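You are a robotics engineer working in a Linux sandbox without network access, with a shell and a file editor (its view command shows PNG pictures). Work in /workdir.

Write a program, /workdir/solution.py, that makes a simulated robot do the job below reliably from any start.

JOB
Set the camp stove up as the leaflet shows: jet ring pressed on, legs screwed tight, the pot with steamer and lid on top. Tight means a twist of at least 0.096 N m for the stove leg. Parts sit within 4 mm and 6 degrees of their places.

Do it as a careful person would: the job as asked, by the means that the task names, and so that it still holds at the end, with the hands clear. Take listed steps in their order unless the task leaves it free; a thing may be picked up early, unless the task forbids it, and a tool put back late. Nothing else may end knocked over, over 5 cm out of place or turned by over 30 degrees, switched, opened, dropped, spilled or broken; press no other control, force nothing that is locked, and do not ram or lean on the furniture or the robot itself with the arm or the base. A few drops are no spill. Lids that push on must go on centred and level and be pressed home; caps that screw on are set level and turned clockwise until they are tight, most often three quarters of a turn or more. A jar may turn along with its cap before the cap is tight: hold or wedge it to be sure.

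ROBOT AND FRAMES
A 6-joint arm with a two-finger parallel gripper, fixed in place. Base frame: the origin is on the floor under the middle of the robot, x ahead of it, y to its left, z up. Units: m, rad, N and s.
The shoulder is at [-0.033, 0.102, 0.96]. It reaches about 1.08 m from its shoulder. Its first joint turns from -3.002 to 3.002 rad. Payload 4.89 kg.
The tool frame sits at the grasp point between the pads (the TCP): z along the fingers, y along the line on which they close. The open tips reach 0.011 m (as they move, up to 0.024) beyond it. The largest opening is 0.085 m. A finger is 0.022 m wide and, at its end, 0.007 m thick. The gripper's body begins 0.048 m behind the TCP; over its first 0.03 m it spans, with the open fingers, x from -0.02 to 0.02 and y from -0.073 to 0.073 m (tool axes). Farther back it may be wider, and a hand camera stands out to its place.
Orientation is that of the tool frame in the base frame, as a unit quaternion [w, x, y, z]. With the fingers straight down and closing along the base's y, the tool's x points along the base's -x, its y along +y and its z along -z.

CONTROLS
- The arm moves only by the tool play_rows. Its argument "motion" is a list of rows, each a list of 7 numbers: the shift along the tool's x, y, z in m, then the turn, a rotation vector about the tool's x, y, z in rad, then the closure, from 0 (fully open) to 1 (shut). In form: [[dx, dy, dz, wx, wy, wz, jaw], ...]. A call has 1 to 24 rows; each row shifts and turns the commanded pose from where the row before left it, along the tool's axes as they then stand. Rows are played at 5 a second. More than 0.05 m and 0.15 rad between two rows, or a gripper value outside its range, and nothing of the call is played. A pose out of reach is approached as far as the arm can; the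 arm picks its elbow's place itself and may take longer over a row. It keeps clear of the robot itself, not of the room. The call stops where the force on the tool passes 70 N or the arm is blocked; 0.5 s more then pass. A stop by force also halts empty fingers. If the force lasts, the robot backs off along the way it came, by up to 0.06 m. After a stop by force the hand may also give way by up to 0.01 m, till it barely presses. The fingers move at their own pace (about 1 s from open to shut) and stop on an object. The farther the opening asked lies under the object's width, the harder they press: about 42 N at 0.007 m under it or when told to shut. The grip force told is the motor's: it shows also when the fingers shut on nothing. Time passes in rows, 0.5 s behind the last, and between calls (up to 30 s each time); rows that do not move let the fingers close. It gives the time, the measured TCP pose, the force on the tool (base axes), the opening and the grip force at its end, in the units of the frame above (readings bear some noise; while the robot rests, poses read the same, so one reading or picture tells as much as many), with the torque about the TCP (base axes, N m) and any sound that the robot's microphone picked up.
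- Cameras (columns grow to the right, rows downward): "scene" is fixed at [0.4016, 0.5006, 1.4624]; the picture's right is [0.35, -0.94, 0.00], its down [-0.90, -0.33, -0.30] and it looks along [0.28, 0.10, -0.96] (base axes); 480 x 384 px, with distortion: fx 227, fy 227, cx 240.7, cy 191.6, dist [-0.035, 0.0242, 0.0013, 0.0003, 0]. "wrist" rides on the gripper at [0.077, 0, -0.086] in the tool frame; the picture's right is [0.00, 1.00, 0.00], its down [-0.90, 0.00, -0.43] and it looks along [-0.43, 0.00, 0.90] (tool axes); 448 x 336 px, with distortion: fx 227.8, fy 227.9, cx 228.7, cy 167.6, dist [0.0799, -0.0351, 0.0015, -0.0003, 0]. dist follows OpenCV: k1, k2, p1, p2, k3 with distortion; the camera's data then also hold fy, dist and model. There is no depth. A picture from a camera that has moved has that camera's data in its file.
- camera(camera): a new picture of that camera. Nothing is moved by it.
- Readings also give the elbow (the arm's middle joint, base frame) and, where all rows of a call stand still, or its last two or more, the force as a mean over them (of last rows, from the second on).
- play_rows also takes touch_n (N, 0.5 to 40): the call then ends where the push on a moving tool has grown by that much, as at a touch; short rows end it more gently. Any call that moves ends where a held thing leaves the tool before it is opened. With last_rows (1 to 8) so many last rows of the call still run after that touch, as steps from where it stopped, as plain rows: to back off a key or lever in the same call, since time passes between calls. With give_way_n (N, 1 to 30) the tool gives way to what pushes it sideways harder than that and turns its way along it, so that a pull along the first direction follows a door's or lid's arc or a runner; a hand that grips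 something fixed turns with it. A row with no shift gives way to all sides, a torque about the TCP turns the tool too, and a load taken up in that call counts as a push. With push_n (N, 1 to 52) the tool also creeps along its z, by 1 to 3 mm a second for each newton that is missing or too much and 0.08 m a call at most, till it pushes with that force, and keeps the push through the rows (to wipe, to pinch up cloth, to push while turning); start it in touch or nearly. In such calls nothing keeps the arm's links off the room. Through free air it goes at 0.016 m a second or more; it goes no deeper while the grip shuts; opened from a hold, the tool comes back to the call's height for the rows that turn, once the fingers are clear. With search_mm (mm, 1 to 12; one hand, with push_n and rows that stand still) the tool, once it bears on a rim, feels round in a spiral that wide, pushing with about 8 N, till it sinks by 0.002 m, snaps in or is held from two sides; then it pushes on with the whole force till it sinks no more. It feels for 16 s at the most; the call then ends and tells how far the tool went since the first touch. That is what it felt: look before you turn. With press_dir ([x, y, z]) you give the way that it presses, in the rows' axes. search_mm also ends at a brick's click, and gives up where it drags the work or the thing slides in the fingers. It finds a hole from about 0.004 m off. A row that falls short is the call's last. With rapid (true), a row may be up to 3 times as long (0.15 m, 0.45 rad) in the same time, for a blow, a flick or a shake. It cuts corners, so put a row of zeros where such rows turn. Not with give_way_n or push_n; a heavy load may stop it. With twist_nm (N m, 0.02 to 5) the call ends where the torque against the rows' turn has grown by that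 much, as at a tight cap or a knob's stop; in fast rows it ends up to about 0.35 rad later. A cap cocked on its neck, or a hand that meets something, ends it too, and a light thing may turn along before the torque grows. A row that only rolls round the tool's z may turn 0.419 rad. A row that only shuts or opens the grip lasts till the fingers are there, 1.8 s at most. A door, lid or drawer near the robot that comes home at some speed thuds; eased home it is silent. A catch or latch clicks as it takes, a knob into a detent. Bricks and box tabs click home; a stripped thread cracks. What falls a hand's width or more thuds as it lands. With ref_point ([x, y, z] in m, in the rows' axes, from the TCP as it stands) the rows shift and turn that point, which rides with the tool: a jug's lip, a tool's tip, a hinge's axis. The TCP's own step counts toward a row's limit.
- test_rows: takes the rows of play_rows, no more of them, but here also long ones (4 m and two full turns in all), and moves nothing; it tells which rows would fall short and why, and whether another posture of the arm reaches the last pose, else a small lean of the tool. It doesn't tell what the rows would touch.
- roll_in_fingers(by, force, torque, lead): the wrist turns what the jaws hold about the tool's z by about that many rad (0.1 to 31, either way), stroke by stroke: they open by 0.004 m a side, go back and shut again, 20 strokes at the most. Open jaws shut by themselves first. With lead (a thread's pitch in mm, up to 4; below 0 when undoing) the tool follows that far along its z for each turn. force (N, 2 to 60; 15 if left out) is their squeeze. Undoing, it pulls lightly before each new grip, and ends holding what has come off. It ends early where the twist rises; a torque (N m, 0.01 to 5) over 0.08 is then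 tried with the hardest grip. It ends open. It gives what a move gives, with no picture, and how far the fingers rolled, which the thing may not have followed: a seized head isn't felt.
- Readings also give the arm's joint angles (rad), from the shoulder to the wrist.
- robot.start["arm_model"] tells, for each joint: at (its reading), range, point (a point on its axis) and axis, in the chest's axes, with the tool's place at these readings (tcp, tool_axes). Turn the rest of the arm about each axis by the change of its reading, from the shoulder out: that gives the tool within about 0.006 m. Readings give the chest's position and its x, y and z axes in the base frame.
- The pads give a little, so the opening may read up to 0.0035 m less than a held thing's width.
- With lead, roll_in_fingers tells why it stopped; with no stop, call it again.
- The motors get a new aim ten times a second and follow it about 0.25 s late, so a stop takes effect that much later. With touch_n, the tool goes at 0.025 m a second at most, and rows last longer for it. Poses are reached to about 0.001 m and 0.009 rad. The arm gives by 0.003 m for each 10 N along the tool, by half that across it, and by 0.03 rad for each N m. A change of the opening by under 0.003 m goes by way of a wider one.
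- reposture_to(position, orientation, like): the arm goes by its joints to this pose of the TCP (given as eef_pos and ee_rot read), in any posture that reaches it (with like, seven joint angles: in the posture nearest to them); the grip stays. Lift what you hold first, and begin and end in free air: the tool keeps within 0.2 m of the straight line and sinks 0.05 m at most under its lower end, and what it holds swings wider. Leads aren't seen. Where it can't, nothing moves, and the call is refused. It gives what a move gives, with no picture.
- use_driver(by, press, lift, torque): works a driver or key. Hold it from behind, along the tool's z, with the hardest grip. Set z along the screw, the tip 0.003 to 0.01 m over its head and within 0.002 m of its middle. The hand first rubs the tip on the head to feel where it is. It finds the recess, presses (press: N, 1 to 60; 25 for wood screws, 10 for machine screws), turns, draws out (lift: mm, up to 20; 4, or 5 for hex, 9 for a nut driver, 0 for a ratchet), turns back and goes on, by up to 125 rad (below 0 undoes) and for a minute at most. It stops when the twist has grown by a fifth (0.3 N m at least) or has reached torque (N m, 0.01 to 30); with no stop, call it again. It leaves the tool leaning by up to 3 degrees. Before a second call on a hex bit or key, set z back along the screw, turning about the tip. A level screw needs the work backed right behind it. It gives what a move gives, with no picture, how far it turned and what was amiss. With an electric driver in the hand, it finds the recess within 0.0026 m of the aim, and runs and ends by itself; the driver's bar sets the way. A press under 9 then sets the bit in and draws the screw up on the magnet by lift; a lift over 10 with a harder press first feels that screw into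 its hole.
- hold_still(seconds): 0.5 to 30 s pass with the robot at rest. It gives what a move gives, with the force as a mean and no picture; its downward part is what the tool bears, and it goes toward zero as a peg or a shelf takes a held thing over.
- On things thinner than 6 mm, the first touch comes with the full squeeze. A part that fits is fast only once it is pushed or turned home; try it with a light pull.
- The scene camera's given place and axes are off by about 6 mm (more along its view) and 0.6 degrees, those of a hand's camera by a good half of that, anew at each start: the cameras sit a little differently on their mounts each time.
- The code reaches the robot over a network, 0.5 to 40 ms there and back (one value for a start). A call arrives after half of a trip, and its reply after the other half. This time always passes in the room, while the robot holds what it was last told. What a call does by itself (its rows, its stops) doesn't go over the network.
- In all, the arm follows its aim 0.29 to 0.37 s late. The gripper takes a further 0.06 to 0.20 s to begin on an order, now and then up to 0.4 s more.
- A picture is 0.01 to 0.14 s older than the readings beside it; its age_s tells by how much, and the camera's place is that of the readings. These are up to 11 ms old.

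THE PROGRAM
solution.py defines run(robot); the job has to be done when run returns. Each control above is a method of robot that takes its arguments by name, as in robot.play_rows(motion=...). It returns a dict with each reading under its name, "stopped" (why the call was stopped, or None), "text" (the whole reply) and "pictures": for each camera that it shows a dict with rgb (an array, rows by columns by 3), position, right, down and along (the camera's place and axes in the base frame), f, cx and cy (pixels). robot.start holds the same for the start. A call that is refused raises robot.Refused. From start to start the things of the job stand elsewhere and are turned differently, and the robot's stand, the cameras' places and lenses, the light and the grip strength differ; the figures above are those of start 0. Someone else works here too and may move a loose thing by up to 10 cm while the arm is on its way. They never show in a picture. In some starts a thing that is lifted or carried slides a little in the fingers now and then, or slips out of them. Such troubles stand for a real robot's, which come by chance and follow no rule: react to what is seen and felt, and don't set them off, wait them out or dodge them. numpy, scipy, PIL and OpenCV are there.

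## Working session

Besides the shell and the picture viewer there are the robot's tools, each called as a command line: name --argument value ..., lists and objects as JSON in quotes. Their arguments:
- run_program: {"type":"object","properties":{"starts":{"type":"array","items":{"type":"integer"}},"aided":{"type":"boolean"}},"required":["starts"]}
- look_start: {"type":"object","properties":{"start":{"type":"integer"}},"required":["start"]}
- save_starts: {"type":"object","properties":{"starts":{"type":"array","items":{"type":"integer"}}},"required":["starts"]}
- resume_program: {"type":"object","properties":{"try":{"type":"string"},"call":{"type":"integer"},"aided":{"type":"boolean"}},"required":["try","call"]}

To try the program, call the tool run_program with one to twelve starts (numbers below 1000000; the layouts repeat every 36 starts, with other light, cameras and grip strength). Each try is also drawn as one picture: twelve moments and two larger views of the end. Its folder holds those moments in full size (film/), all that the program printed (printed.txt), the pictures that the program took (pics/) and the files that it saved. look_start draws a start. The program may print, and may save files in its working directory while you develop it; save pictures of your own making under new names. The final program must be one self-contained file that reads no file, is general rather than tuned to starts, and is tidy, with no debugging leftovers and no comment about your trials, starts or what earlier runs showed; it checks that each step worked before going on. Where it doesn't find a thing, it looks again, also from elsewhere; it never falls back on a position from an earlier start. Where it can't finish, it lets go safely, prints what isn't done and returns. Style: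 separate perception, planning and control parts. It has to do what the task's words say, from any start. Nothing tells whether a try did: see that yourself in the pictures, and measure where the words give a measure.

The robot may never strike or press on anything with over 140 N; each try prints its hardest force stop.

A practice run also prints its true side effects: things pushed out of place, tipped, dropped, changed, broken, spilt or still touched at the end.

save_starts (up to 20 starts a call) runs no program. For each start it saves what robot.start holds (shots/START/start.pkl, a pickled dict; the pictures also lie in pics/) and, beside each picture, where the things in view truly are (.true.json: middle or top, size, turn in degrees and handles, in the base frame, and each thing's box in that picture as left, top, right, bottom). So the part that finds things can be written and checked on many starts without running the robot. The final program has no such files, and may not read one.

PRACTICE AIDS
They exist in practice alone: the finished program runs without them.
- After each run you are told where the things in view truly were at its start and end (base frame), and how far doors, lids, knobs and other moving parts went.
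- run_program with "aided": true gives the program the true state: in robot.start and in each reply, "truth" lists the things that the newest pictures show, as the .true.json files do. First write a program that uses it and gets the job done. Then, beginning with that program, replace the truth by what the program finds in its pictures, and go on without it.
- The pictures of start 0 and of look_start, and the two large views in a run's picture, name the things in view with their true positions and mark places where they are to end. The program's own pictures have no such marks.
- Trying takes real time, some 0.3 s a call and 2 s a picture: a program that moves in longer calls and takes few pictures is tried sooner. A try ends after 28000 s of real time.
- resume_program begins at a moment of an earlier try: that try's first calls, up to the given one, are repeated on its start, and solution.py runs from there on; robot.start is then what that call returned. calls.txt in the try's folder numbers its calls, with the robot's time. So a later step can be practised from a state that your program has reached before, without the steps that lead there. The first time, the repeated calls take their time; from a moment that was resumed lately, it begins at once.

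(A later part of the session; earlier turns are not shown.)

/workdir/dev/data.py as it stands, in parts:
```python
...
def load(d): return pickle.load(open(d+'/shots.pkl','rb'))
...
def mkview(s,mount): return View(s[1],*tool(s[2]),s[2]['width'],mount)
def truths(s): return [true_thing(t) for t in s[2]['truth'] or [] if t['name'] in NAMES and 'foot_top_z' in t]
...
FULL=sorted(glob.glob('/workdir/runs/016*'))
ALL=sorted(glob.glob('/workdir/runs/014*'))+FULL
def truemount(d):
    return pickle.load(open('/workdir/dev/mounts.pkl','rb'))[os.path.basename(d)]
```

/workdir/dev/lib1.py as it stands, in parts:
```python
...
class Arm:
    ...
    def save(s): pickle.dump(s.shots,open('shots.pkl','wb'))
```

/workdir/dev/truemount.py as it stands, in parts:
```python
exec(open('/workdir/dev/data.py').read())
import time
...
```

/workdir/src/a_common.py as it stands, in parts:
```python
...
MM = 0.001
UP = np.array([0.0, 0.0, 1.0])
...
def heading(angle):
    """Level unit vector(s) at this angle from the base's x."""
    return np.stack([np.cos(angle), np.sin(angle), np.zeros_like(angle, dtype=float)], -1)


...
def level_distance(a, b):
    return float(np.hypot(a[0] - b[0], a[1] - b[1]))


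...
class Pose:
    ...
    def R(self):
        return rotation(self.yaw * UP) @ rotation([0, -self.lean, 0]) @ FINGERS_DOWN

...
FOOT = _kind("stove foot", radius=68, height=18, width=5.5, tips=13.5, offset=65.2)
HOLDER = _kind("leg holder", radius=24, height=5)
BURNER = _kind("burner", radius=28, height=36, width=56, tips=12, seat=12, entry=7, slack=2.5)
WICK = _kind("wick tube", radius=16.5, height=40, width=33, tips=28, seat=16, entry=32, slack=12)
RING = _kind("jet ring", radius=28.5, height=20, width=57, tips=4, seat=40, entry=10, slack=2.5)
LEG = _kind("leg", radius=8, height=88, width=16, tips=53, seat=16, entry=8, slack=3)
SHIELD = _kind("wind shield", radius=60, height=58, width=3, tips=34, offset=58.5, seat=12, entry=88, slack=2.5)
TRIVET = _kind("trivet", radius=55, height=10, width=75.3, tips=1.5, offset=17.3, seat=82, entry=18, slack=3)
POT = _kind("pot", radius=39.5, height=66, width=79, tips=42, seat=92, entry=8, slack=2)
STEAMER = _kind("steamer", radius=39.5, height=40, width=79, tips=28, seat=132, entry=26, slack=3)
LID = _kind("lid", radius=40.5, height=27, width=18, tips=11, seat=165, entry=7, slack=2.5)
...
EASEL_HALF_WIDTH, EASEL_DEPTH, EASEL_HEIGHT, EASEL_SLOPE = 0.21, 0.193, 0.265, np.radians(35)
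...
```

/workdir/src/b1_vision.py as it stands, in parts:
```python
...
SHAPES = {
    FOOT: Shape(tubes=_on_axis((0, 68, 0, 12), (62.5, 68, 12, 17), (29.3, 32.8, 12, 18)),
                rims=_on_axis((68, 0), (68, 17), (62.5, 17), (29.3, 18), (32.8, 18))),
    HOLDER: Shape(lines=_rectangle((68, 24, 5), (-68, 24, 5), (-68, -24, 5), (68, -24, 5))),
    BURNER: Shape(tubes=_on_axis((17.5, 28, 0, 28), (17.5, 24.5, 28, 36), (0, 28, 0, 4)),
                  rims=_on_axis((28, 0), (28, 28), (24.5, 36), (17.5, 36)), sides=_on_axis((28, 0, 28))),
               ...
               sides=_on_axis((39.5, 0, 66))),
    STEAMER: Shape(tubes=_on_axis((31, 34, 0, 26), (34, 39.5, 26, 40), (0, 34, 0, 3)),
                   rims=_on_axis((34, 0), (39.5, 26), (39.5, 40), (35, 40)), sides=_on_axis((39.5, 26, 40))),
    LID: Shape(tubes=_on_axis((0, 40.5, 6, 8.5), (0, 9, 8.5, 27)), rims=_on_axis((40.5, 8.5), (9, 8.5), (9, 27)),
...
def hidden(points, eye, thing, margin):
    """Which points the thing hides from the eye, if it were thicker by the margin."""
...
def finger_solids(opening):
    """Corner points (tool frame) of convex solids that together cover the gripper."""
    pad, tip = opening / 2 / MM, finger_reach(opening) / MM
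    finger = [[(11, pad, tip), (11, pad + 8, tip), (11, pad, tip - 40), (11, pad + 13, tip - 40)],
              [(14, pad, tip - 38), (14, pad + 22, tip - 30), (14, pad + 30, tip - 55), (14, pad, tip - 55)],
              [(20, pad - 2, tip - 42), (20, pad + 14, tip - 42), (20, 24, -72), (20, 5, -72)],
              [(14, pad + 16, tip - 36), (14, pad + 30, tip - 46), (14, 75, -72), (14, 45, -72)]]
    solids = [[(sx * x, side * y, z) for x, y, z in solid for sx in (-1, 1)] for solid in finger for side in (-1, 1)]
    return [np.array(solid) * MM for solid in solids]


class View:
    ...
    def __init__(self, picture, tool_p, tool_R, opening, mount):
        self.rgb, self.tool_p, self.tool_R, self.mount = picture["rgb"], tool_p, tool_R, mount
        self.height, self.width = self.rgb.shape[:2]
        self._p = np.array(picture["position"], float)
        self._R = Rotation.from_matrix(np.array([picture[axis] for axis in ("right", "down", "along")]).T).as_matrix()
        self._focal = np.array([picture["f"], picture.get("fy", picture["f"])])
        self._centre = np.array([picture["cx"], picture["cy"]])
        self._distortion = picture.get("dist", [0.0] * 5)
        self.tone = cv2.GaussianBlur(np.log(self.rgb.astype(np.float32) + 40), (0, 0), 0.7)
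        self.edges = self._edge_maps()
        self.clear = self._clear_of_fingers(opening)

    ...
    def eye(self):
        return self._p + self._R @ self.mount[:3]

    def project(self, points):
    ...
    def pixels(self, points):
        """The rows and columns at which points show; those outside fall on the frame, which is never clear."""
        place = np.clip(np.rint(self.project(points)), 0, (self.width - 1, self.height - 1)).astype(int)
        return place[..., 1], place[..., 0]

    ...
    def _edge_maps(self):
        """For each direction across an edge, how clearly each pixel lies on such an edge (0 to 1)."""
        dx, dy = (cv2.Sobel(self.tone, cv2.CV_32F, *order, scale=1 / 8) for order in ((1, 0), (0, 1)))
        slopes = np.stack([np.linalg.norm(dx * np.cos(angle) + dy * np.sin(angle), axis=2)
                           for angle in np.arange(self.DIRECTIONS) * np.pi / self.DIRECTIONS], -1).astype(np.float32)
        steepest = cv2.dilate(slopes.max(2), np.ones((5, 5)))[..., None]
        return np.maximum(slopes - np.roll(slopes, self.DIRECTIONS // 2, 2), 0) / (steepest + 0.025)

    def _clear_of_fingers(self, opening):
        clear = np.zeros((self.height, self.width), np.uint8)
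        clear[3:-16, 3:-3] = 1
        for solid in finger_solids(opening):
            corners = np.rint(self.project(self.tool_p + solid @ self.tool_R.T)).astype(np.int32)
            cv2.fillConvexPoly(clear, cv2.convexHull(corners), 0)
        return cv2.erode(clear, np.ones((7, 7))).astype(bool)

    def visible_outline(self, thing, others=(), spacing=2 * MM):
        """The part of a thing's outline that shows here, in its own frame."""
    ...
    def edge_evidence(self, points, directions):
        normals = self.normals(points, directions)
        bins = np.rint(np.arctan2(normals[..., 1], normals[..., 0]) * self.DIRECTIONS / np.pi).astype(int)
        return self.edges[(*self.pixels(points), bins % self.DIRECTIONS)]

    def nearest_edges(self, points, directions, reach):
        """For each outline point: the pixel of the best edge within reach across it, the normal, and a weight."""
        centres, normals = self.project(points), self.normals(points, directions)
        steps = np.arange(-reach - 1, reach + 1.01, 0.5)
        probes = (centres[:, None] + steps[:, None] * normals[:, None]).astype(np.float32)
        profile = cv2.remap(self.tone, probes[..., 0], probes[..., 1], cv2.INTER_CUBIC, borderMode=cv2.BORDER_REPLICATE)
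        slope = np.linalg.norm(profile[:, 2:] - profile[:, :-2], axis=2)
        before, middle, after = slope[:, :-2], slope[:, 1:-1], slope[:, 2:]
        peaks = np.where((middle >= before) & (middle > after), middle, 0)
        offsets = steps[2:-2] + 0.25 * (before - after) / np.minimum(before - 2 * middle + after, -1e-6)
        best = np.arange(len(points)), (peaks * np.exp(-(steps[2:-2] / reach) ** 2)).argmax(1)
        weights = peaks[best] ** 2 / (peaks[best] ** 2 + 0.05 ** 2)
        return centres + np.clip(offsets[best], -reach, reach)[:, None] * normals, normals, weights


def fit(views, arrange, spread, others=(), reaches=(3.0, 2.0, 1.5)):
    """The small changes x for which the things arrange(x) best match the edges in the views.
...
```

View /workdir/v/a.png

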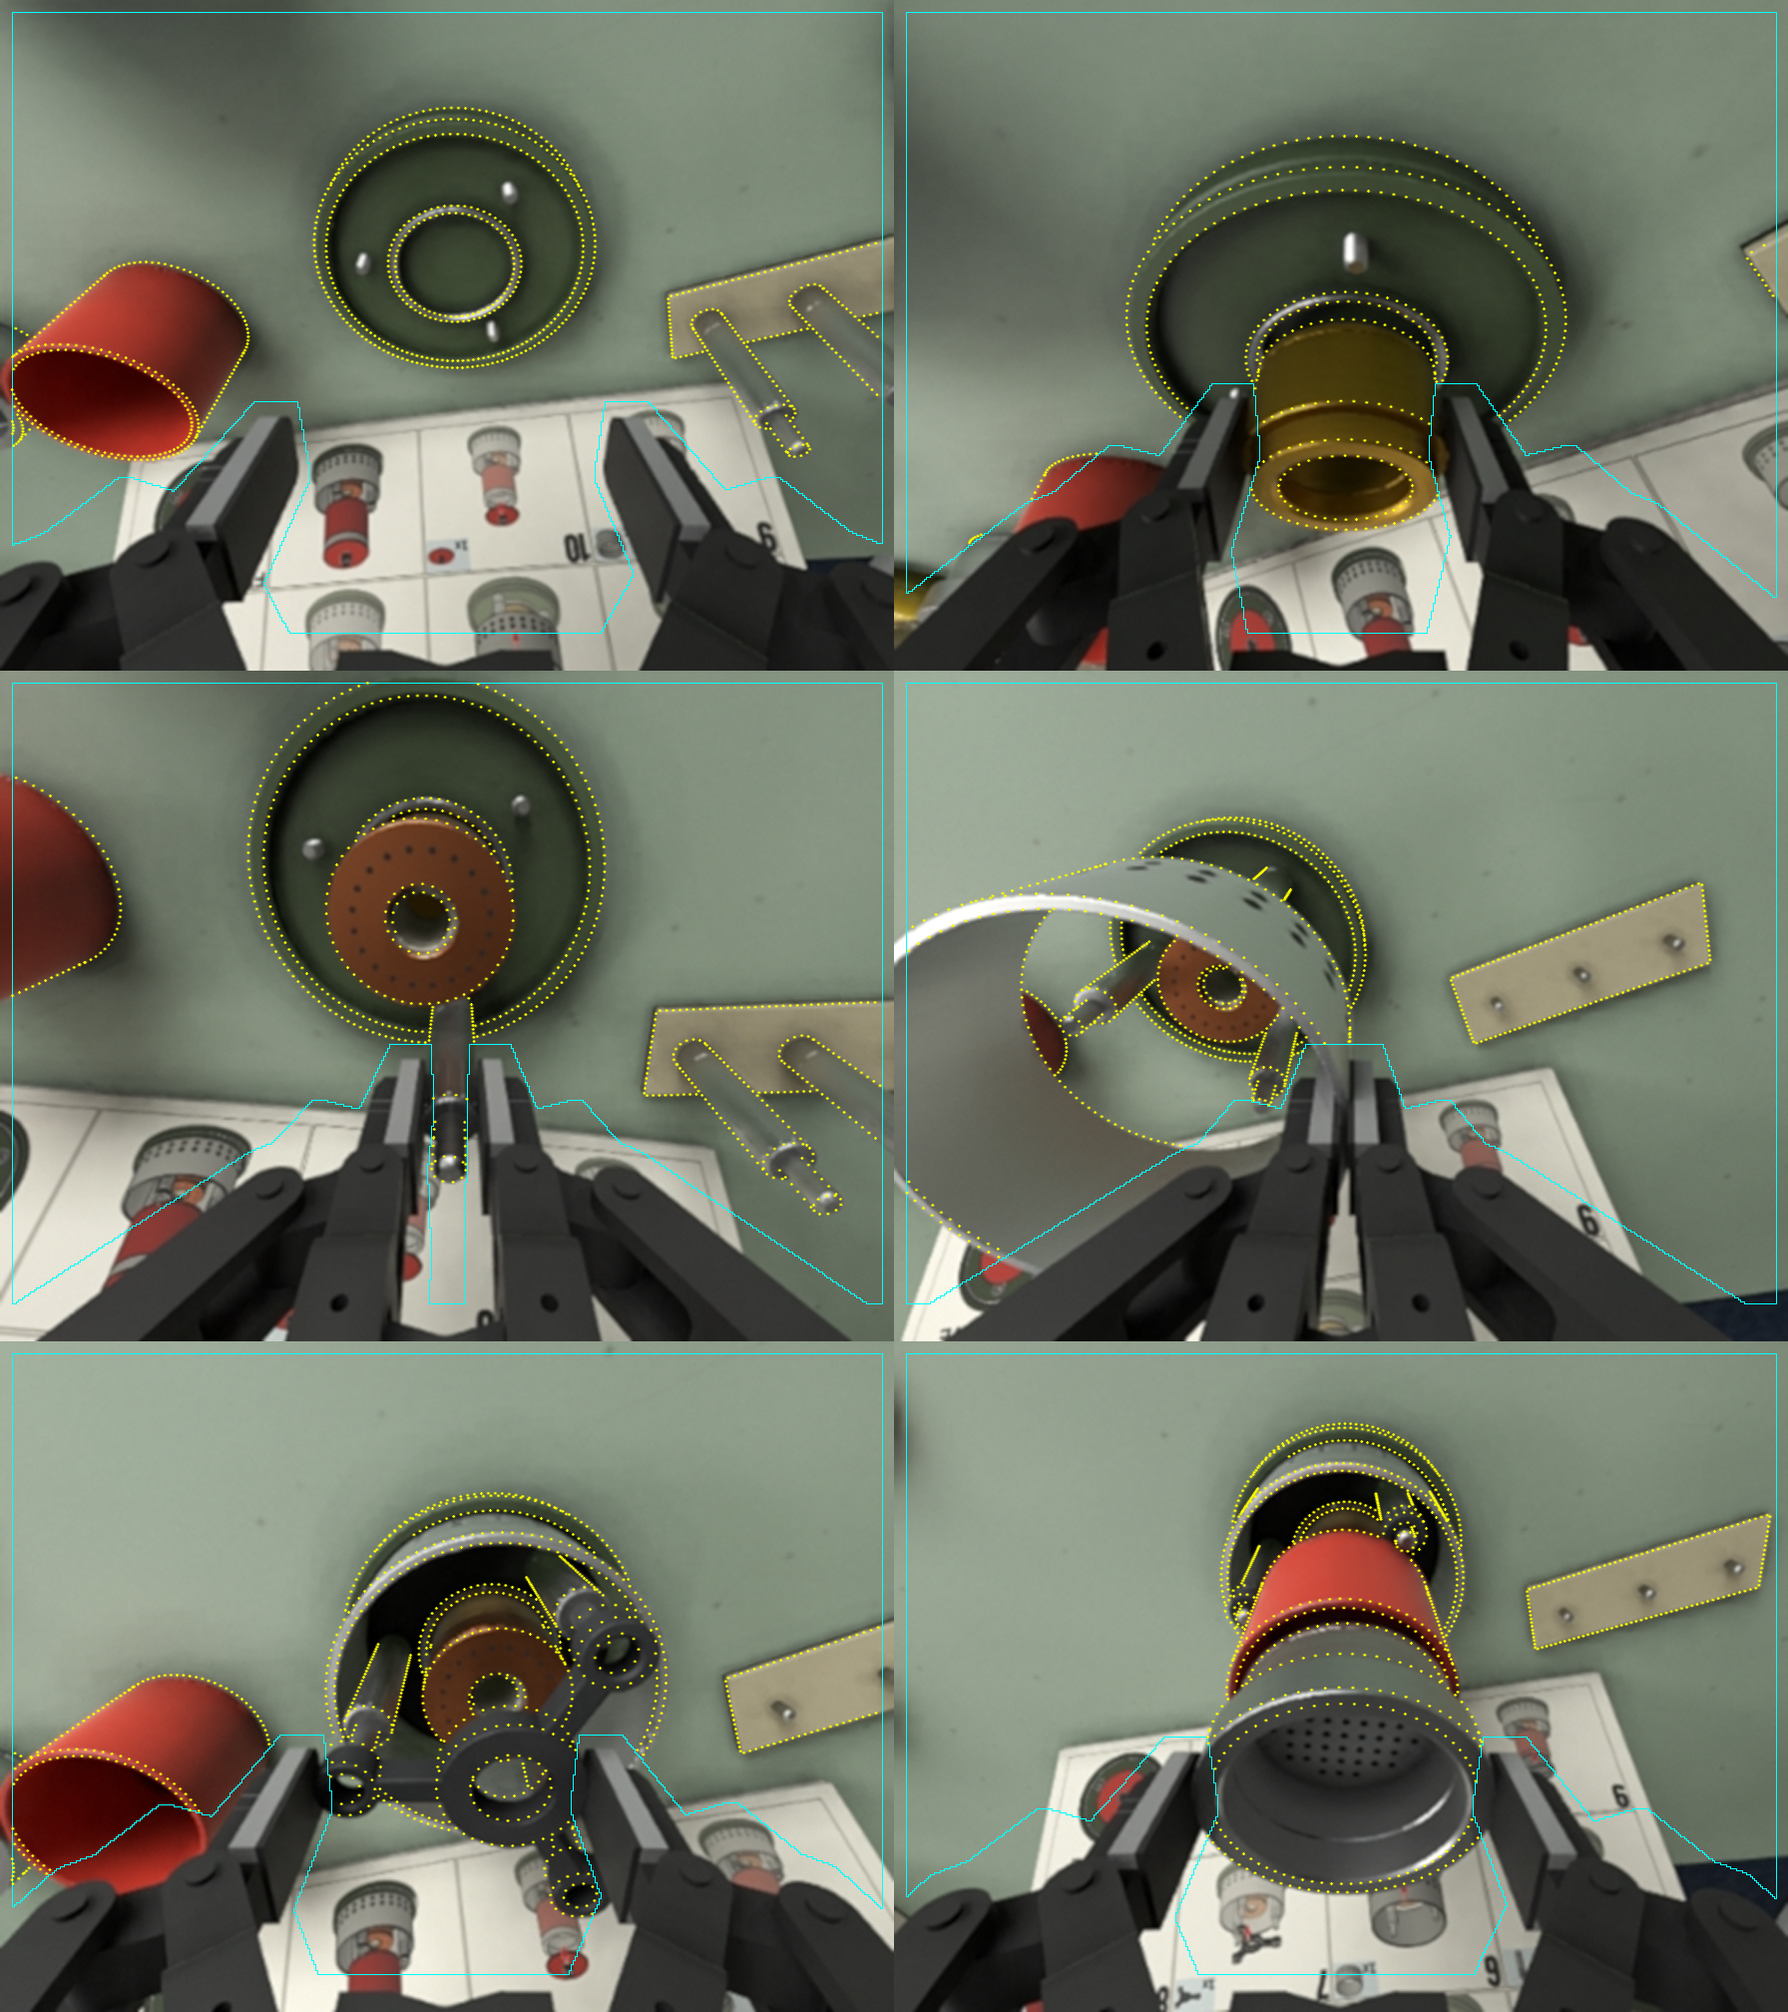

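```bash
cd /workdir; python3 - <<'P'
s=open('src/b1_vision.py').read()
a=s.index("    finger = [[(11, pad, tip)"); b=s.index("    solids = [[")
s=s[:a]+'''    finger = [[(11, pad, tip), (11, pad + 7, tip), (11, pad, tip - 38), (11, pad + 9, tip - 38)],
              [(14, pad + 2, tip - 38), (14, pad + 16, tip - 38), (14, pad + 22, tip - 52), (14, pad, tip - 52)],
              [(20, pad + 1, tip - 48), (20, pad + 12, tip - 48), (20, 24, -72), (20, 8, -72)],
              [(14, pad + 16, tip - 43), (14, pad + 26, tip - 50), (14, 66, -72), (14, 45, -72)]]
'''+s[b:]
s=s.replace("np.ones((7, 7))).astype(bool)","np.ones((5, 5))).astype(bool)")
s=s.replace('''        self.tone = cv2.GaussianBlur(np.log(self.rgb.astype(np.float32) + 40), (0, 0), 0.7)
''','''        self.smooth = cv2.GaussianBlur(self.rgb.astype(np.float32), (0, 0), 0.7)
''')
s=s.replace('''        dx, dy = (cv2.Sobel(self.tone, cv2.CV_32F, *order, scale=1 / 8) for order in ((1, 0), (0, 1)))
''','''        level = cv2.blur(self.smooth, (7, 7)) + 40
        dx, dy = (cv2.Sobel(self.smooth, cv2.CV_32F, *order, scale=1 / 8) / level for order in ((1, 0), (0, 1)))
''')
s=s.replace('''cv2.remap(self.tone, probes[..., 0], probes[..., 1], cv2.INTER_CUBIC, borderMode=cv2.BORDER_REPLICATE)
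        slope = np.linalg.norm(profile[:, 2:] - profile[:, :-2], axis=2)''','''cv2.remap(self.smooth, probes[..., 0], probes[..., 1], cv2.INTER_CUBIC)
        slope = np.linalg.norm((profile[:, 2:] - profile[:, :-2]) / (profile.mean(1, keepdims=True) + 40), axis=2)''')
open('src/b1_vision.py','w').write(s)
P
python3 dev/truemount.py | awk '{print}' | cut -c1-70 | head -30
cat > dev/evid.py <<'E'
exec(open('/workdir/dev/data.py').read())
KS=[FOOT,BURNER,WICK,RING,LEG,SHIELD,TRIVET,POT,STEAMER,LID]
acc={}
for d in FULL:
    sh=load(d); m=truemount(d)
    for s in sh[6:]:
        th=truths(s); v=mkview(s,m)
        for t in th:
            if t.kind not in KS or np.linalg.norm(t.p-v.eye)>.26: continue
            if t.kind is FOOT and any(o.kind is SHIELD and level_distance(o.p,t.p)<.02 for o in th): continue
            if len(v.visible_outline(t,th)[0])<.6*len(v.visible_outline(t,[])[0]) or not v.clear[v.pixels(t.p)]: continue
            x=fit([v],lambda x:[replace(t,p=t.p+x)],[.4*MM,.4*MM,.2*MM if t.p[2]>.7405 else 1e-6],[o for o in th if o is not t],(2,1.5)); tt=replace(t,p=t.p+x)
            k=t.kind; R=np.arange(0,(22 if k is TRIVET else k.radius/MM)+4,.5); Z=np.arange(-3,k.height/MM+6,.5)
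            a0=np.arctan2(*(v.eye-t.p)[1::-1]); A=a0+np.arange(24)*np.pi/12
            P=tt.p+(R[None,:,None,None]*heading(A)[None,None]+Z[:,None,None,None]*UP)*MM
            D=np.broadcast_to(heading(A+np.pi/2),P.shape); P=P.reshape(-1,3); D=D.reshape(-1,3)
            ok=v.clear[v.pixels(P)]&~hidden(P,v.eye,tt,-1.3*MM)
            for o in th:
                if o is not t and level_distance(o.p,t.p)<.09: ok&=~hidden(P,v.eye,o,0.)
            e=(v.edge_evidence(P,D)*ok).reshape(len(Z),len(R),24).sum(2); n=ok.reshape(len(Z),len(R),24).sum(2)
            a=acc.setdefault(k.name,[0,0]); a[0]=a[0]+e; a[1]=a[1]+n
pickle.dump(acc,open('dev/evid.pkl','wb'))
E
time python3 dev/evid.py
cat > dev/evshow.py <<'E'
exec(open('/workdir/dev/data.py').read())
acc=pickle.load(open('dev/evid.pkl','rb')); can=np.zeros((1500,1900,3),np.uint8); x=0;y=0;S=3
for k in [FOOT,BURNER,WICK,RING,TRIVET,LID,LEG,SHIELD,POT,STEAMER]:
    e,n=acc[k.name]; im=cv2.applyColorMap((np.clip(e/(n+40)*1.6,0,1)*255).astype(np.uint8),cv2.COLORMAP_INFERNO)[::-1,:,::-1]
    S=4; im=cv2.resize(im,None,fx=S,fy=S,interpolation=cv2.INTER_CUBIC); H=im.shape[0]
    for cx,cy,r,z in SHAPES[k].rims:
        if cx==0==cy: cv2.circle(im,(int((r*2+.5)*S),int(H-((z+3)*2+.5)*S)),3,(0,255,255),1)
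    if x+im.shape[1]>1900 or k is LEG: x=0;y+=420
    can[y:y+H,x:x+im.shape[1]]=im; cv2.putText(can,k.name,(x,y+15),0,.6,(255,255,255),1); x+=im.shape[1]+10
Image.fromarray(can[:1220]).save('v/a.png')
E
python3 dev/evshow.py
```

```text
4_start36 [2.63 0.16 1.48] [-0.13 -0.12  0.28] resid 0.694724888837227
4_start37 [1.94 2.22 2.29] [ 0.15  0.31 -0.16] resid 0.485750218310475
4_start38 [ 0.74  5.83 -4.78] [0.02 0.29 0.07] resid 0.719777830375194
4_start39 [-1.54 -3.29  0.09] [ 0.18 -0.07  0.12] resid 0.656291592918
4_start40 [ 2.79  1.37 -5.45] [-0.05  0.04 -0.31] resid 0.325014997195
4_start41 [ 1.56 -0.26 -5.92] [-0.24 -0.17  0.06] resid 0.668770530397
4_start42 [ 0.09 -0.98  4.52] [-0.26  0.06  0.6 ] resid 0.736377573774
4_start43 [-3.02 -1.97 -1.7 ] [-0.24  0.04 -0.09] resid 0.612646127421
4_start44 [ 0.35  5.72 -4.15] [-0.42 -0.02 -0.08] resid 0.994034018186
4_start45 [-2.39 -0.63 -5.41] [-0.12  0.11  0.16] resid 0.453936588685
4_start46 [ 0.9   0.02 -0.66] [-0.19 -0.04 -0.29] resid 0.435381852471
4_start47 [ 0.05  2.79 -3.31] [ 0.08  0.09 -0.02] resid 0.718137259527
_start100 [-2.17  4.68 -0.26] [0.31 0.18 0.08] resid 0.413456344839414
_start103 [ -2.83   0.83 -12.04] [ 0.05  0.45 -0.1 ] resid 0.450313547
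_start106 [-0.95  2.48  0.5 ] [-0.07 -0.    0.16] resid 0.527537357858
6_start72 [ 2.33 -1.32 -7.29] [ 0.08 -0.1  -0.17] resid 0.767138384005
6_start75 [-0.3   2.67  1.73] [ 0.24 -0.11 -0.2 ] resid 0.571490958841
6_start84 [-1.11  2.68 -3.47] [-0.47 -0.01 -0.17] resid 0.695767831704
6_start85 [ 2.24  2.31 -4.09] [-0.23  0.06 -0.21] resid 0.309401105280
6_start86 [ 0.4  -1.78 -3.08] [-0.2   0.03  0.13] resid 0.708419733378
6_start87 [-1.83 -2.88  6.25] [ 0.17  0.05 -0.26] resid 0.542886853257
6_start93 [ 1.84 -0.81 -6.9 ] [ 0.24 -0.01 -0.04] resid 0.460087766832
6_start94 [ 1.01 -0.51 -4.41] [-0.44 -0.22  0.15] resid 0.458960773845
6_start97 [ 0.97  1.93 -8.1 ] [ 0.09 -0.18 -0.02] resid 0.527958936001
Still running in the background as job /tmp/bash_jobs.1000/4b6994242363 (pid 3449).
```

View /workdir/v/a.png

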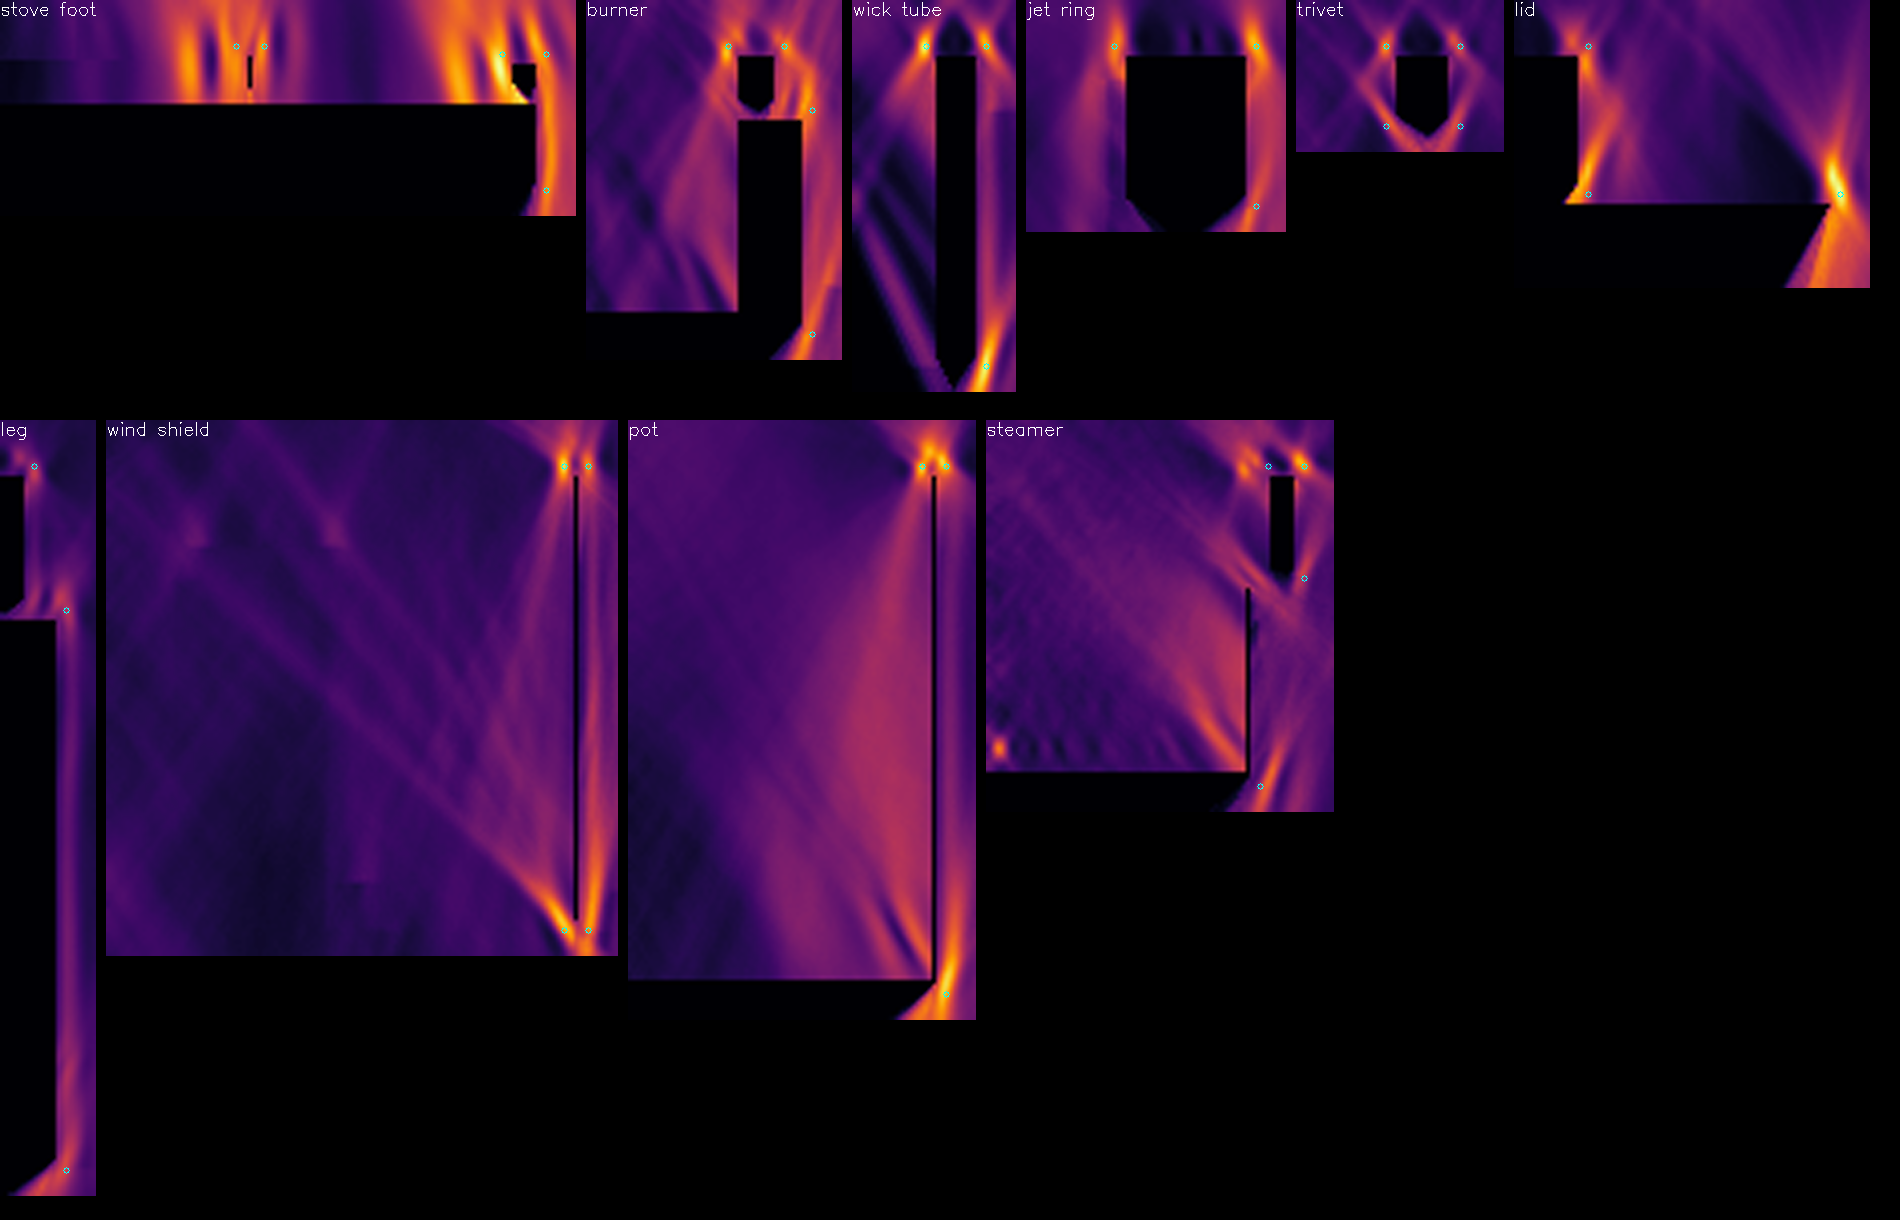

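```bash
cd /workdir; J=/tmp/bash_jobs.1000/4b6994242363; cat $J/rc 2>/dev/null; tail -5 $J/stderr; ps aux | grep -E "evid|evshow" | head -3; ls -la dev/evid.pkl v/a.png
```

```text
0

real	11m7.984s
user	18m39.195s
sys	0m16.157s
agent     3493  0.0  0.0   4320  2640 ?        S    08:27   0:00 grep -E evid|evshow
-rw-r--r-- 1 agent agent 878177 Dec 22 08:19 dev/evid.pkl
-rw-r--r-- 1 agent agent 691315 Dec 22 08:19 v/a.png
```

View /workdir/v/a.png

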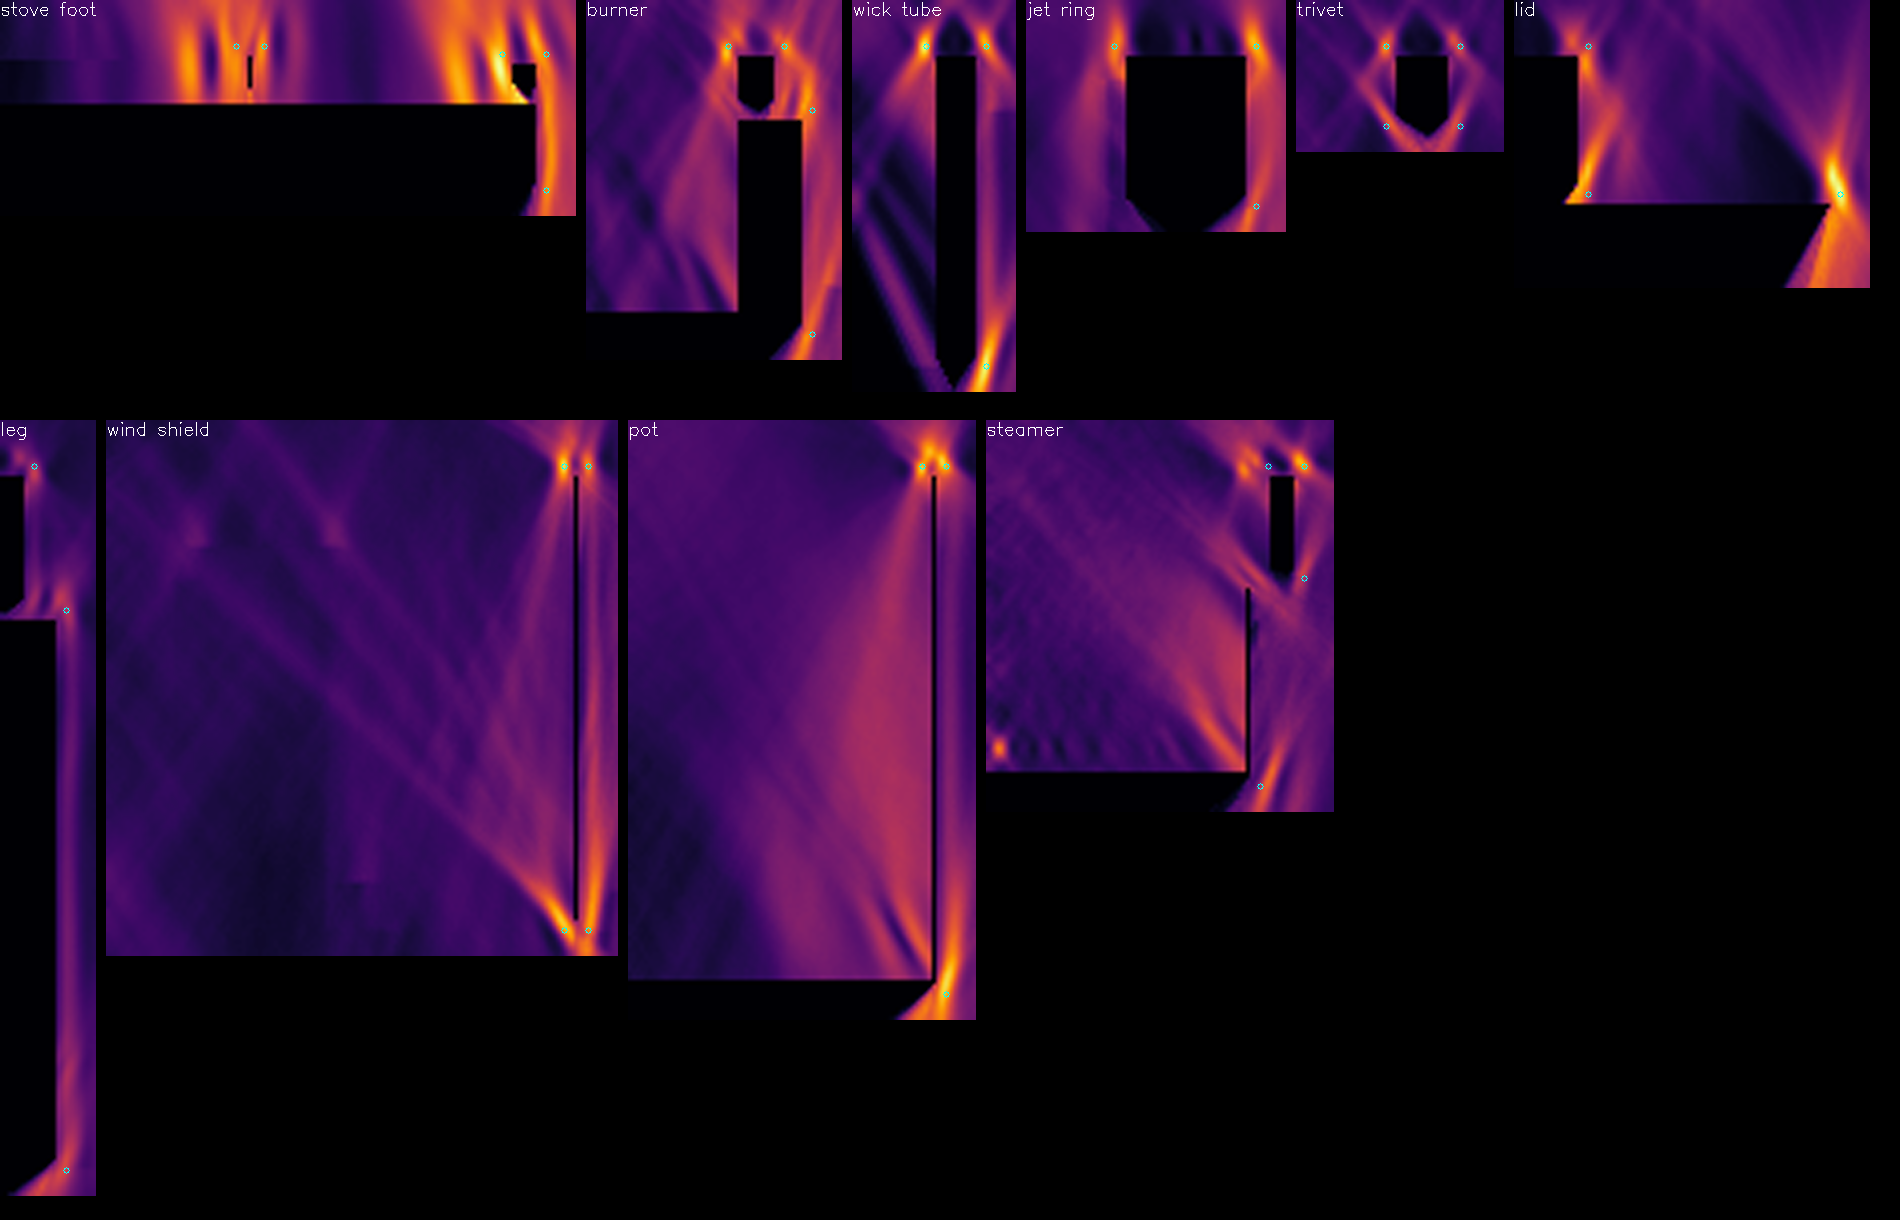

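```bash
cd /workdir; export OMP_NUM_THREADS=1 OPENBLAS_NUM_THREADS=1
sed -i 's/rims=_on_axis((34, 0), (39.5, 26), (39.5, 40), (35, 40))/rims=_on_axis((34.5, 0), (39.5, 26), (39.5, 40), (32.3, 40))/; s/tubes=_on_axis((31, 34, 0, 26), (34, 39.5, 26, 40), (0, 34, 0, 3))/tubes=_on_axis((32, 34.5, 0, 26), (32, 39.5, 26, 40), (0, 34.5, 0, 3))/' src/b1_vision.py
cat > dev/rims.py <<'E'
exec(open('/workdir/dev/data.py').read())
acc={}
for d in FULL:
    sh=load(d); m=truemount(d)
    for s in sh[6:]:
        th=truths(s); v=mkview(s,m)
        for t in th:
            if t.kind is HOLDER or np.linalg.norm(t.p-v.eye)>.27: continue
            if t.kind is FOOT and any(o.kind is SHIELD and level_distance(o.p,t.p)<.02 for o in th): continue
            near=[o for o in th if o is not t and level_distance(o.p,t.p)<.1]
            if not v.clear[v.pixels(t.p)] or len(v.visible_outline(t,near)[0])<.6*len(v.visible_outline(t,[])[0]): continue
            x=fit([v],lambda x:[replace(t,p=t.p+x)],[.3*MM,.3*MM,.1*MM if t.p[2]>.7405 else 1e-6],near,(1.5,)); tt=replace(t,p=t.p+x)
            for j,(cx,cy,r,z) in enumerate(SHAPES[t.kind].rims):
                A=np.arange(36)*np.pi/18; rad=heading(A)@tt.R.T; P=tt.p+(np.array([cx,cy,z])*MM)@tt.R.T+r*MM*rad; D=heading(A+np.pi/2)@tt.R.T
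                ok=v.clear[v.pixels(P)]&~hidden(P,v.eye,tt,-.3*MM)
                for o in near: ok&=~hidden(P,v.eye,o,.7*MM)
                if not ok.any(): continue
                P,D,rad=P[ok],D[ok],rad[ok]; e,n,w=v.nearest_edges(P,D,2.); u=v.project(P)
                acc.setdefault((t.kind.name,r,z),[]).append(np.c_[((e-u)*n).sum(1),((v.project(P+MM*rad)-u)*n).sum(1),((v.project(P+MM*UP)-u)*n).sum(1),w])
for k,a in sorted(acc.items()):
    a=np.vstack(a); x=np.zeros(2)
    for _ in range(30):
        w=a[:,3]/(1+((a[:,0]-a[:,1:3]@x)/.5)**2); x=np.linalg.solve(a[:,1:3].T@(w[:,None]*a[:,1:3])+np.eye(2)*3,a[:,1:3].T@(w*a[:,0]))
    print(k,'->',(np.array(k[1:])+x).round(1),'n',len(a),'w %.2f in %.2f'%(a[:,3].mean(),(a[:,3]*(abs(a[:,0]-a[:,1:3]@x)<.6)).mean()))
E
time python3 dev/rims.py
```

```text
('burner', 17.5, 36) -> [17.4 35.3] n 2699 w 0.93 in 0.56
('burner', 24.5, 36) -> [24.6 36.2] n 2875 w 0.92 in 0.52
('burner', 28, 0) -> [27.9  1.2] n 691 w 0.88 in 0.56
('burner', 28, 28) -> [27.7 28.1] n 2081 w 0.94 in 0.49
('jet ring', 10.8, 20) -> [10.8 20.1] n 6120 w 0.95 in 0.52
('jet ring', 28.5, 0) -> [28.5  0.6] n 745 w 0.89 in 0.60
('jet ring', 28.5, 20) -> [28.4 20.2] n 5635 w 0.92 in 0.59
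('leg', 4, 88) -> [ 3.9 87.4] n 11100 w 0.87 in 0.46
('leg', 8, 0) -> [8. 1.] n 4407 w 0.81 in 0.58
('leg', 8, 70) -> [ 7.9 70.2] n 8927 w 0.91 in 0.44
('lid', 9, 8.5) -> [ 8.6 10. ] n 1106 w 0.85 in 0.66
('lid', 9, 27) -> [ 8.7 25.8] n 1862 w 0.89 in 0.54
('lid', 40.5, 8.5) -> [40.5  8.9] n 2001 w 0.96 in 0.65
('pot', 36.5, 66) -> [36.5 65.8] n 2340 w 0.87 in 0.60
('pot', 39.5, 0) -> [39.5  1.4] n 1582 w 0.93 in 0.71
('pot', 39.5, 66) -> [39.3 66.3] n 2301 w 0.94 in 0.58
('steamer', 32.3, 40) -> [32.2 39.7] n 1828 w 0.91 in 0.51
('steamer', 34.5, 0) -> [35.1  1.1] n 534 w 0.88 in 0.58
('steamer', 39.5, 26) -> [39.4 26.5] n 601 w 0.66 in 0.41
('steamer', 39.5, 40) -> [39.4 40.2] n 1598 w 0.90 in 0.56
('stove foot', 29.3, 18) -> [29.2 16.3] n 4364 w 0.96 in 0.43
('stove foot', 32.8, 18) -> [32.3 17.7] n 5423 w 0.89 in 0.59
('stove foot', 62.5, 17) -> [62.4 15.7] n 7637 w 0.94 in 0.47
('stove foot', 68, 0) -> [68.   0.4] n 1545 w 0.83 in 0.61
('stove foot', 68, 17) -> [67.5 17. ] n 7657 w 0.83 in 0.49
('trivet', 5, 10) -> [5.  9.6] n 5211 w 0.91 in 0.38
('trivet', 9, 0) -> [8.8 0.4] n 2951 w 0.78 in 0.32
('trivet', 9, 10) -> [8.9 9.9] n 5555 w 0.79 in 0.31
('trivet', 11, 0) -> [11.1  1. ] n 975 w 0.84 in 0.56
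('trivet', 11, 10) -> [10.9 10.1] n 2176 w 0.89 in 0.54
('trivet', 20.3, 0) -> [19.8  0.5] n 1046 w 0.73 in 0.44
('trivet', 20.3, 10) -> [20.1 10.1] n 1993 w 0.76 in 0.43
('wick tube', 9, 40) -> [ 8.9 40. ] n 2182 w 0.95 in 0.76
('wick tube', 16.5, 0) -> [16.4  0.3] n 926 w 0.93 in 0.71
('wick tube', 16.5, 40) -> [16.4 40.3] n 1868 w 0.87 in 0.60
('wind shield', 57, 0) -> [56.9  0.8] n 737 w 0.89 in 0.67
('wind shield', 57, 58) -> [57.  58.2] n 1395 w 0.92 in 0.62
('wind shield', 60, 0) -> [60. -0.] n 520 w 0.84 in 0.55
('wind shield', 60, 58) -> [59.9 58.1] n 1388 w 0.87 in 0.51
real	0m55.555s
user	0m54.097s
sys	0m1.094s
```

```bash
cd /workdir; export OMP_NUM_THREADS=1 OPENBLAS_NUM_THREADS=1
cat > dev/cols.py <<'E'
exec(open('/workdir/dev/data.py').read())
PATCH={FOOT:[(15,12),(40,12),(54,12)],HOLDER:None,BURNER:[(21,36),(26,30),(28,14),(10,4)],WICK:[(13,40),(16.5,20)],RING:[(16,20),(23,20)],SHIELD:[(58.5,58),(57,40),(60,40)],TRIVET:[(15.5,10)],POT:[(38,66),(36.5,40),(39.5,33),(20,3)],STEAMER:[(36,40),(20,3)],LID:[(20,9),(33,9)]}
acc={}
for d in ALL:
    sh=load(d); m=truemount(d); vs=[mkview(s,m) for s in sh[:10]]
    def chroma(v):
        L=np.log(v.smooth+4); return np.stack([L[...,0]-L[...,1],L[...,2]-L[...,1]],-1),L[...,1]
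    px=np.vstack([chroma(v)[0][v.clear&(v.smooth[...,1]>70)&(v.smooth.max(2)<245)] for v in vs[:6]])
    H,e1,e2=np.histogram2d(*px.T,bins=80,range=[[-.6,.2]]*2); H=cv2.GaussianBlur(H,(0,0),1.5); i,j=np.unravel_index(H.argmax(),H.shape); tc=np.array([e1[i],e2[j]])+.005
    print(d[-9:],tc,end='; ')
    for s,v in zip(sh,vs):
        ch,L=chroma(v); ch=ch-tc; tab=((np.linalg.norm(ch,axis=2)<.07)&v.clear&(v.smooth[...,1]>35)).astype(np.float32)
        lev=(cv2.GaussianBlur(tab*L,(0,0),25)+1e-4*np.median(L[tab>0]))/(cv2.GaussianBlur(tab,(0,0),25)+1e-4); F=np.dstack([ch,L-lev])
        th=truths(s)
        for t in th:
            if t.kind is LEG: continue
            if t.kind is HOLDER: P=np.array([(x,y,5) for x in np.linspace(-62,62,8) for y in(-16,16)])*MM
            else: P=np.vstack([r*heading(np.arange(12)*np.pi/6)+z*UP for r,z in PATCH[t.kind]])*MM
            P=t.p+P@t.R.T; ok=v.clear[v.pixels(P)]&~hidden(P,v.eye,t,-.5*MM)
            for o in th:
                if o is not t: ok&=~hidden(P,v.eye,o,1*MM)
            acc.setdefault(t.kind.name,[]).append(F[v.pixels(P[ok])])
            Q=t.p+(max(t.kind.radius,70*MM*(t.kind is HOLDER))+12*MM)*heading(np.arange(12)*np.pi/6); ok=v.clear[v.pixels(Q)]
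            for o in th: ok&=~hidden(Q,v.eye,o,3*MM)
            acc.setdefault('~table',[]).append(F[v.pixels(Q[ok])])
        for t in s[2]['truth']:
            if t['name']=='leaflet' and t['centre'][1]>.45:
                f=np.radians(t['yaw']+90); fr=np.array([*t['centre'][:2],.74])-.0965*heading(f)
                P=np.array([fr+a*heading(f+np.pi/2)+b*(np.sin(EASEL_SLOPE)*heading(f)+np.cos(EASEL_SLOPE)*UP) for a in np.linspace(-.2,.2,15) for b in np.linspace(.01,.3,10)])
                P=P[v.clear[v.pixels(P)]]; acc.setdefault('~leaflet',[]).append(F[v.pixels(P)])
print()
for k,a in acc.items():
    a=np.vstack(a); q=np.percentile(a,[2,10,50,90,98],axis=0); print('%-12s'%k,'R/G',q[:,0],'B/G',q[:,1],'L',q[:,2])
E
python3 dev/cols.py
```

```text
4_start36 [-0.09 -0.17]; 4_start37 [-0.09 -0.08]; 4_start38 [-0.08 -0.09]; 4_start39 [-0.11 -0.1 ]; 4_start40 [-0.09 -0.09]; 4_start41 [-0.04 -0.15]; 4_start42 [-0.06 -0.11]; 4_start43 [-0.1  -0.12]; 4_start44 [-0.12 -0.06]; 4_start45 [-0.14 -0.05]; 4_start46 [-0.13 -0.09]; 4_start47 [-0.03 -0.18]; _start100 [-0.09 -0.1 ]; _start103 [-0.04 -0.11]; _start106 [-0.02 -0.18]; 6_start72 [-0.06 -0.12]; 6_start75 [-0.12 -0.08]; 6_start84 [-0.01 -0.17]; 6_start85 [-0.08 -0.14]; 6_start86 [-0.14 -0.06]; 6_start87 [-0.08 -0.11]; 6_start93 [-0.09 -0.13]; 6_start94 [-0.08 -0.14]; 6_start97 [-0.05 -0.16]; 
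stove foot   R/G [-0.09 -0.07 -0.05 -0.02  0.05] B/G [-0.23 -0.21 -0.18 -0.1   0.01] L [-0.8  -0.65 -0.39 -0.06  0.11]
~table       R/G [-0.02 -0.01 -0.    0.03  0.08] B/G [-0.04 -0.02 -0.    0.02  0.04] L [-0.65 -0.36  0.    0.11  0.22]
burner       R/G [0.08 0.16 0.33 0.52 0.64] B/G [-1.79 -1.49 -0.91 -0.3  -0.13] L [-1.9  -1.47 -0.61 -0.16  0.14]
wick tube    R/G [0.05 0.07 0.11 0.12 0.13] B/G [-0.08 -0.04  0.02  0.04  0.11] L [-0.53 -0.2   0.36  0.52  0.6 ]
wind shield  R/G [-0.01  0.01  0.05  0.08  0.12] B/G [-0.02  0.    0.07  0.1   0.12] L [-0.83 -0.24  0.19  0.61  0.9 ]
trivet       R/G [0.05 0.06 0.08 0.09 0.11] B/G [0.05 0.08 0.11 0.13 0.14] L [-1.05 -0.97 -0.87 -0.78 -0.7 ]
pot          R/G [0.28 0.5  0.99 1.93 2.36] B/G [-0.33 -0.18 -0.05  0.02  0.08] L [-3.03 -2.5  -0.72 -0.24 -0.01]
steamer      R/G [0.03 0.05 0.08 0.1  0.13] B/G [0.04 0.06 0.09 0.12 0.14] L [-1.15 -0.91 -0.45  0.15  0.52]
lid          R/G [0.36 0.55 1.11 1.22 1.26] B/G [-0.13 -0.11 -0.05  0.09  0.13] L [-1.26 -1.04 -0.86 -0.26  0.06]
jet ring     R/G [0.35 0.58 0.63 0.68 0.71] B/G [-0.56 -0.49 -0.39 -0.31 -0.16] L [-1.3  -1.17 -0.86 -0.28  0.15]
leg holder   R/G [0.12 0.13 0.14 0.15 0.16] B/G [-0.09 -0.08 -0.06 -0.05 -0.04] L [-0.36 -0.12  0.09  0.17  0.24]
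~leaflet     R/G [0.05 0.07 0.1  0.16 0.82] B/G [-0.12  0.01  0.06  0.09  0.12] L [-0.55 -0.09  0.43  0.7   0.9 ]
```

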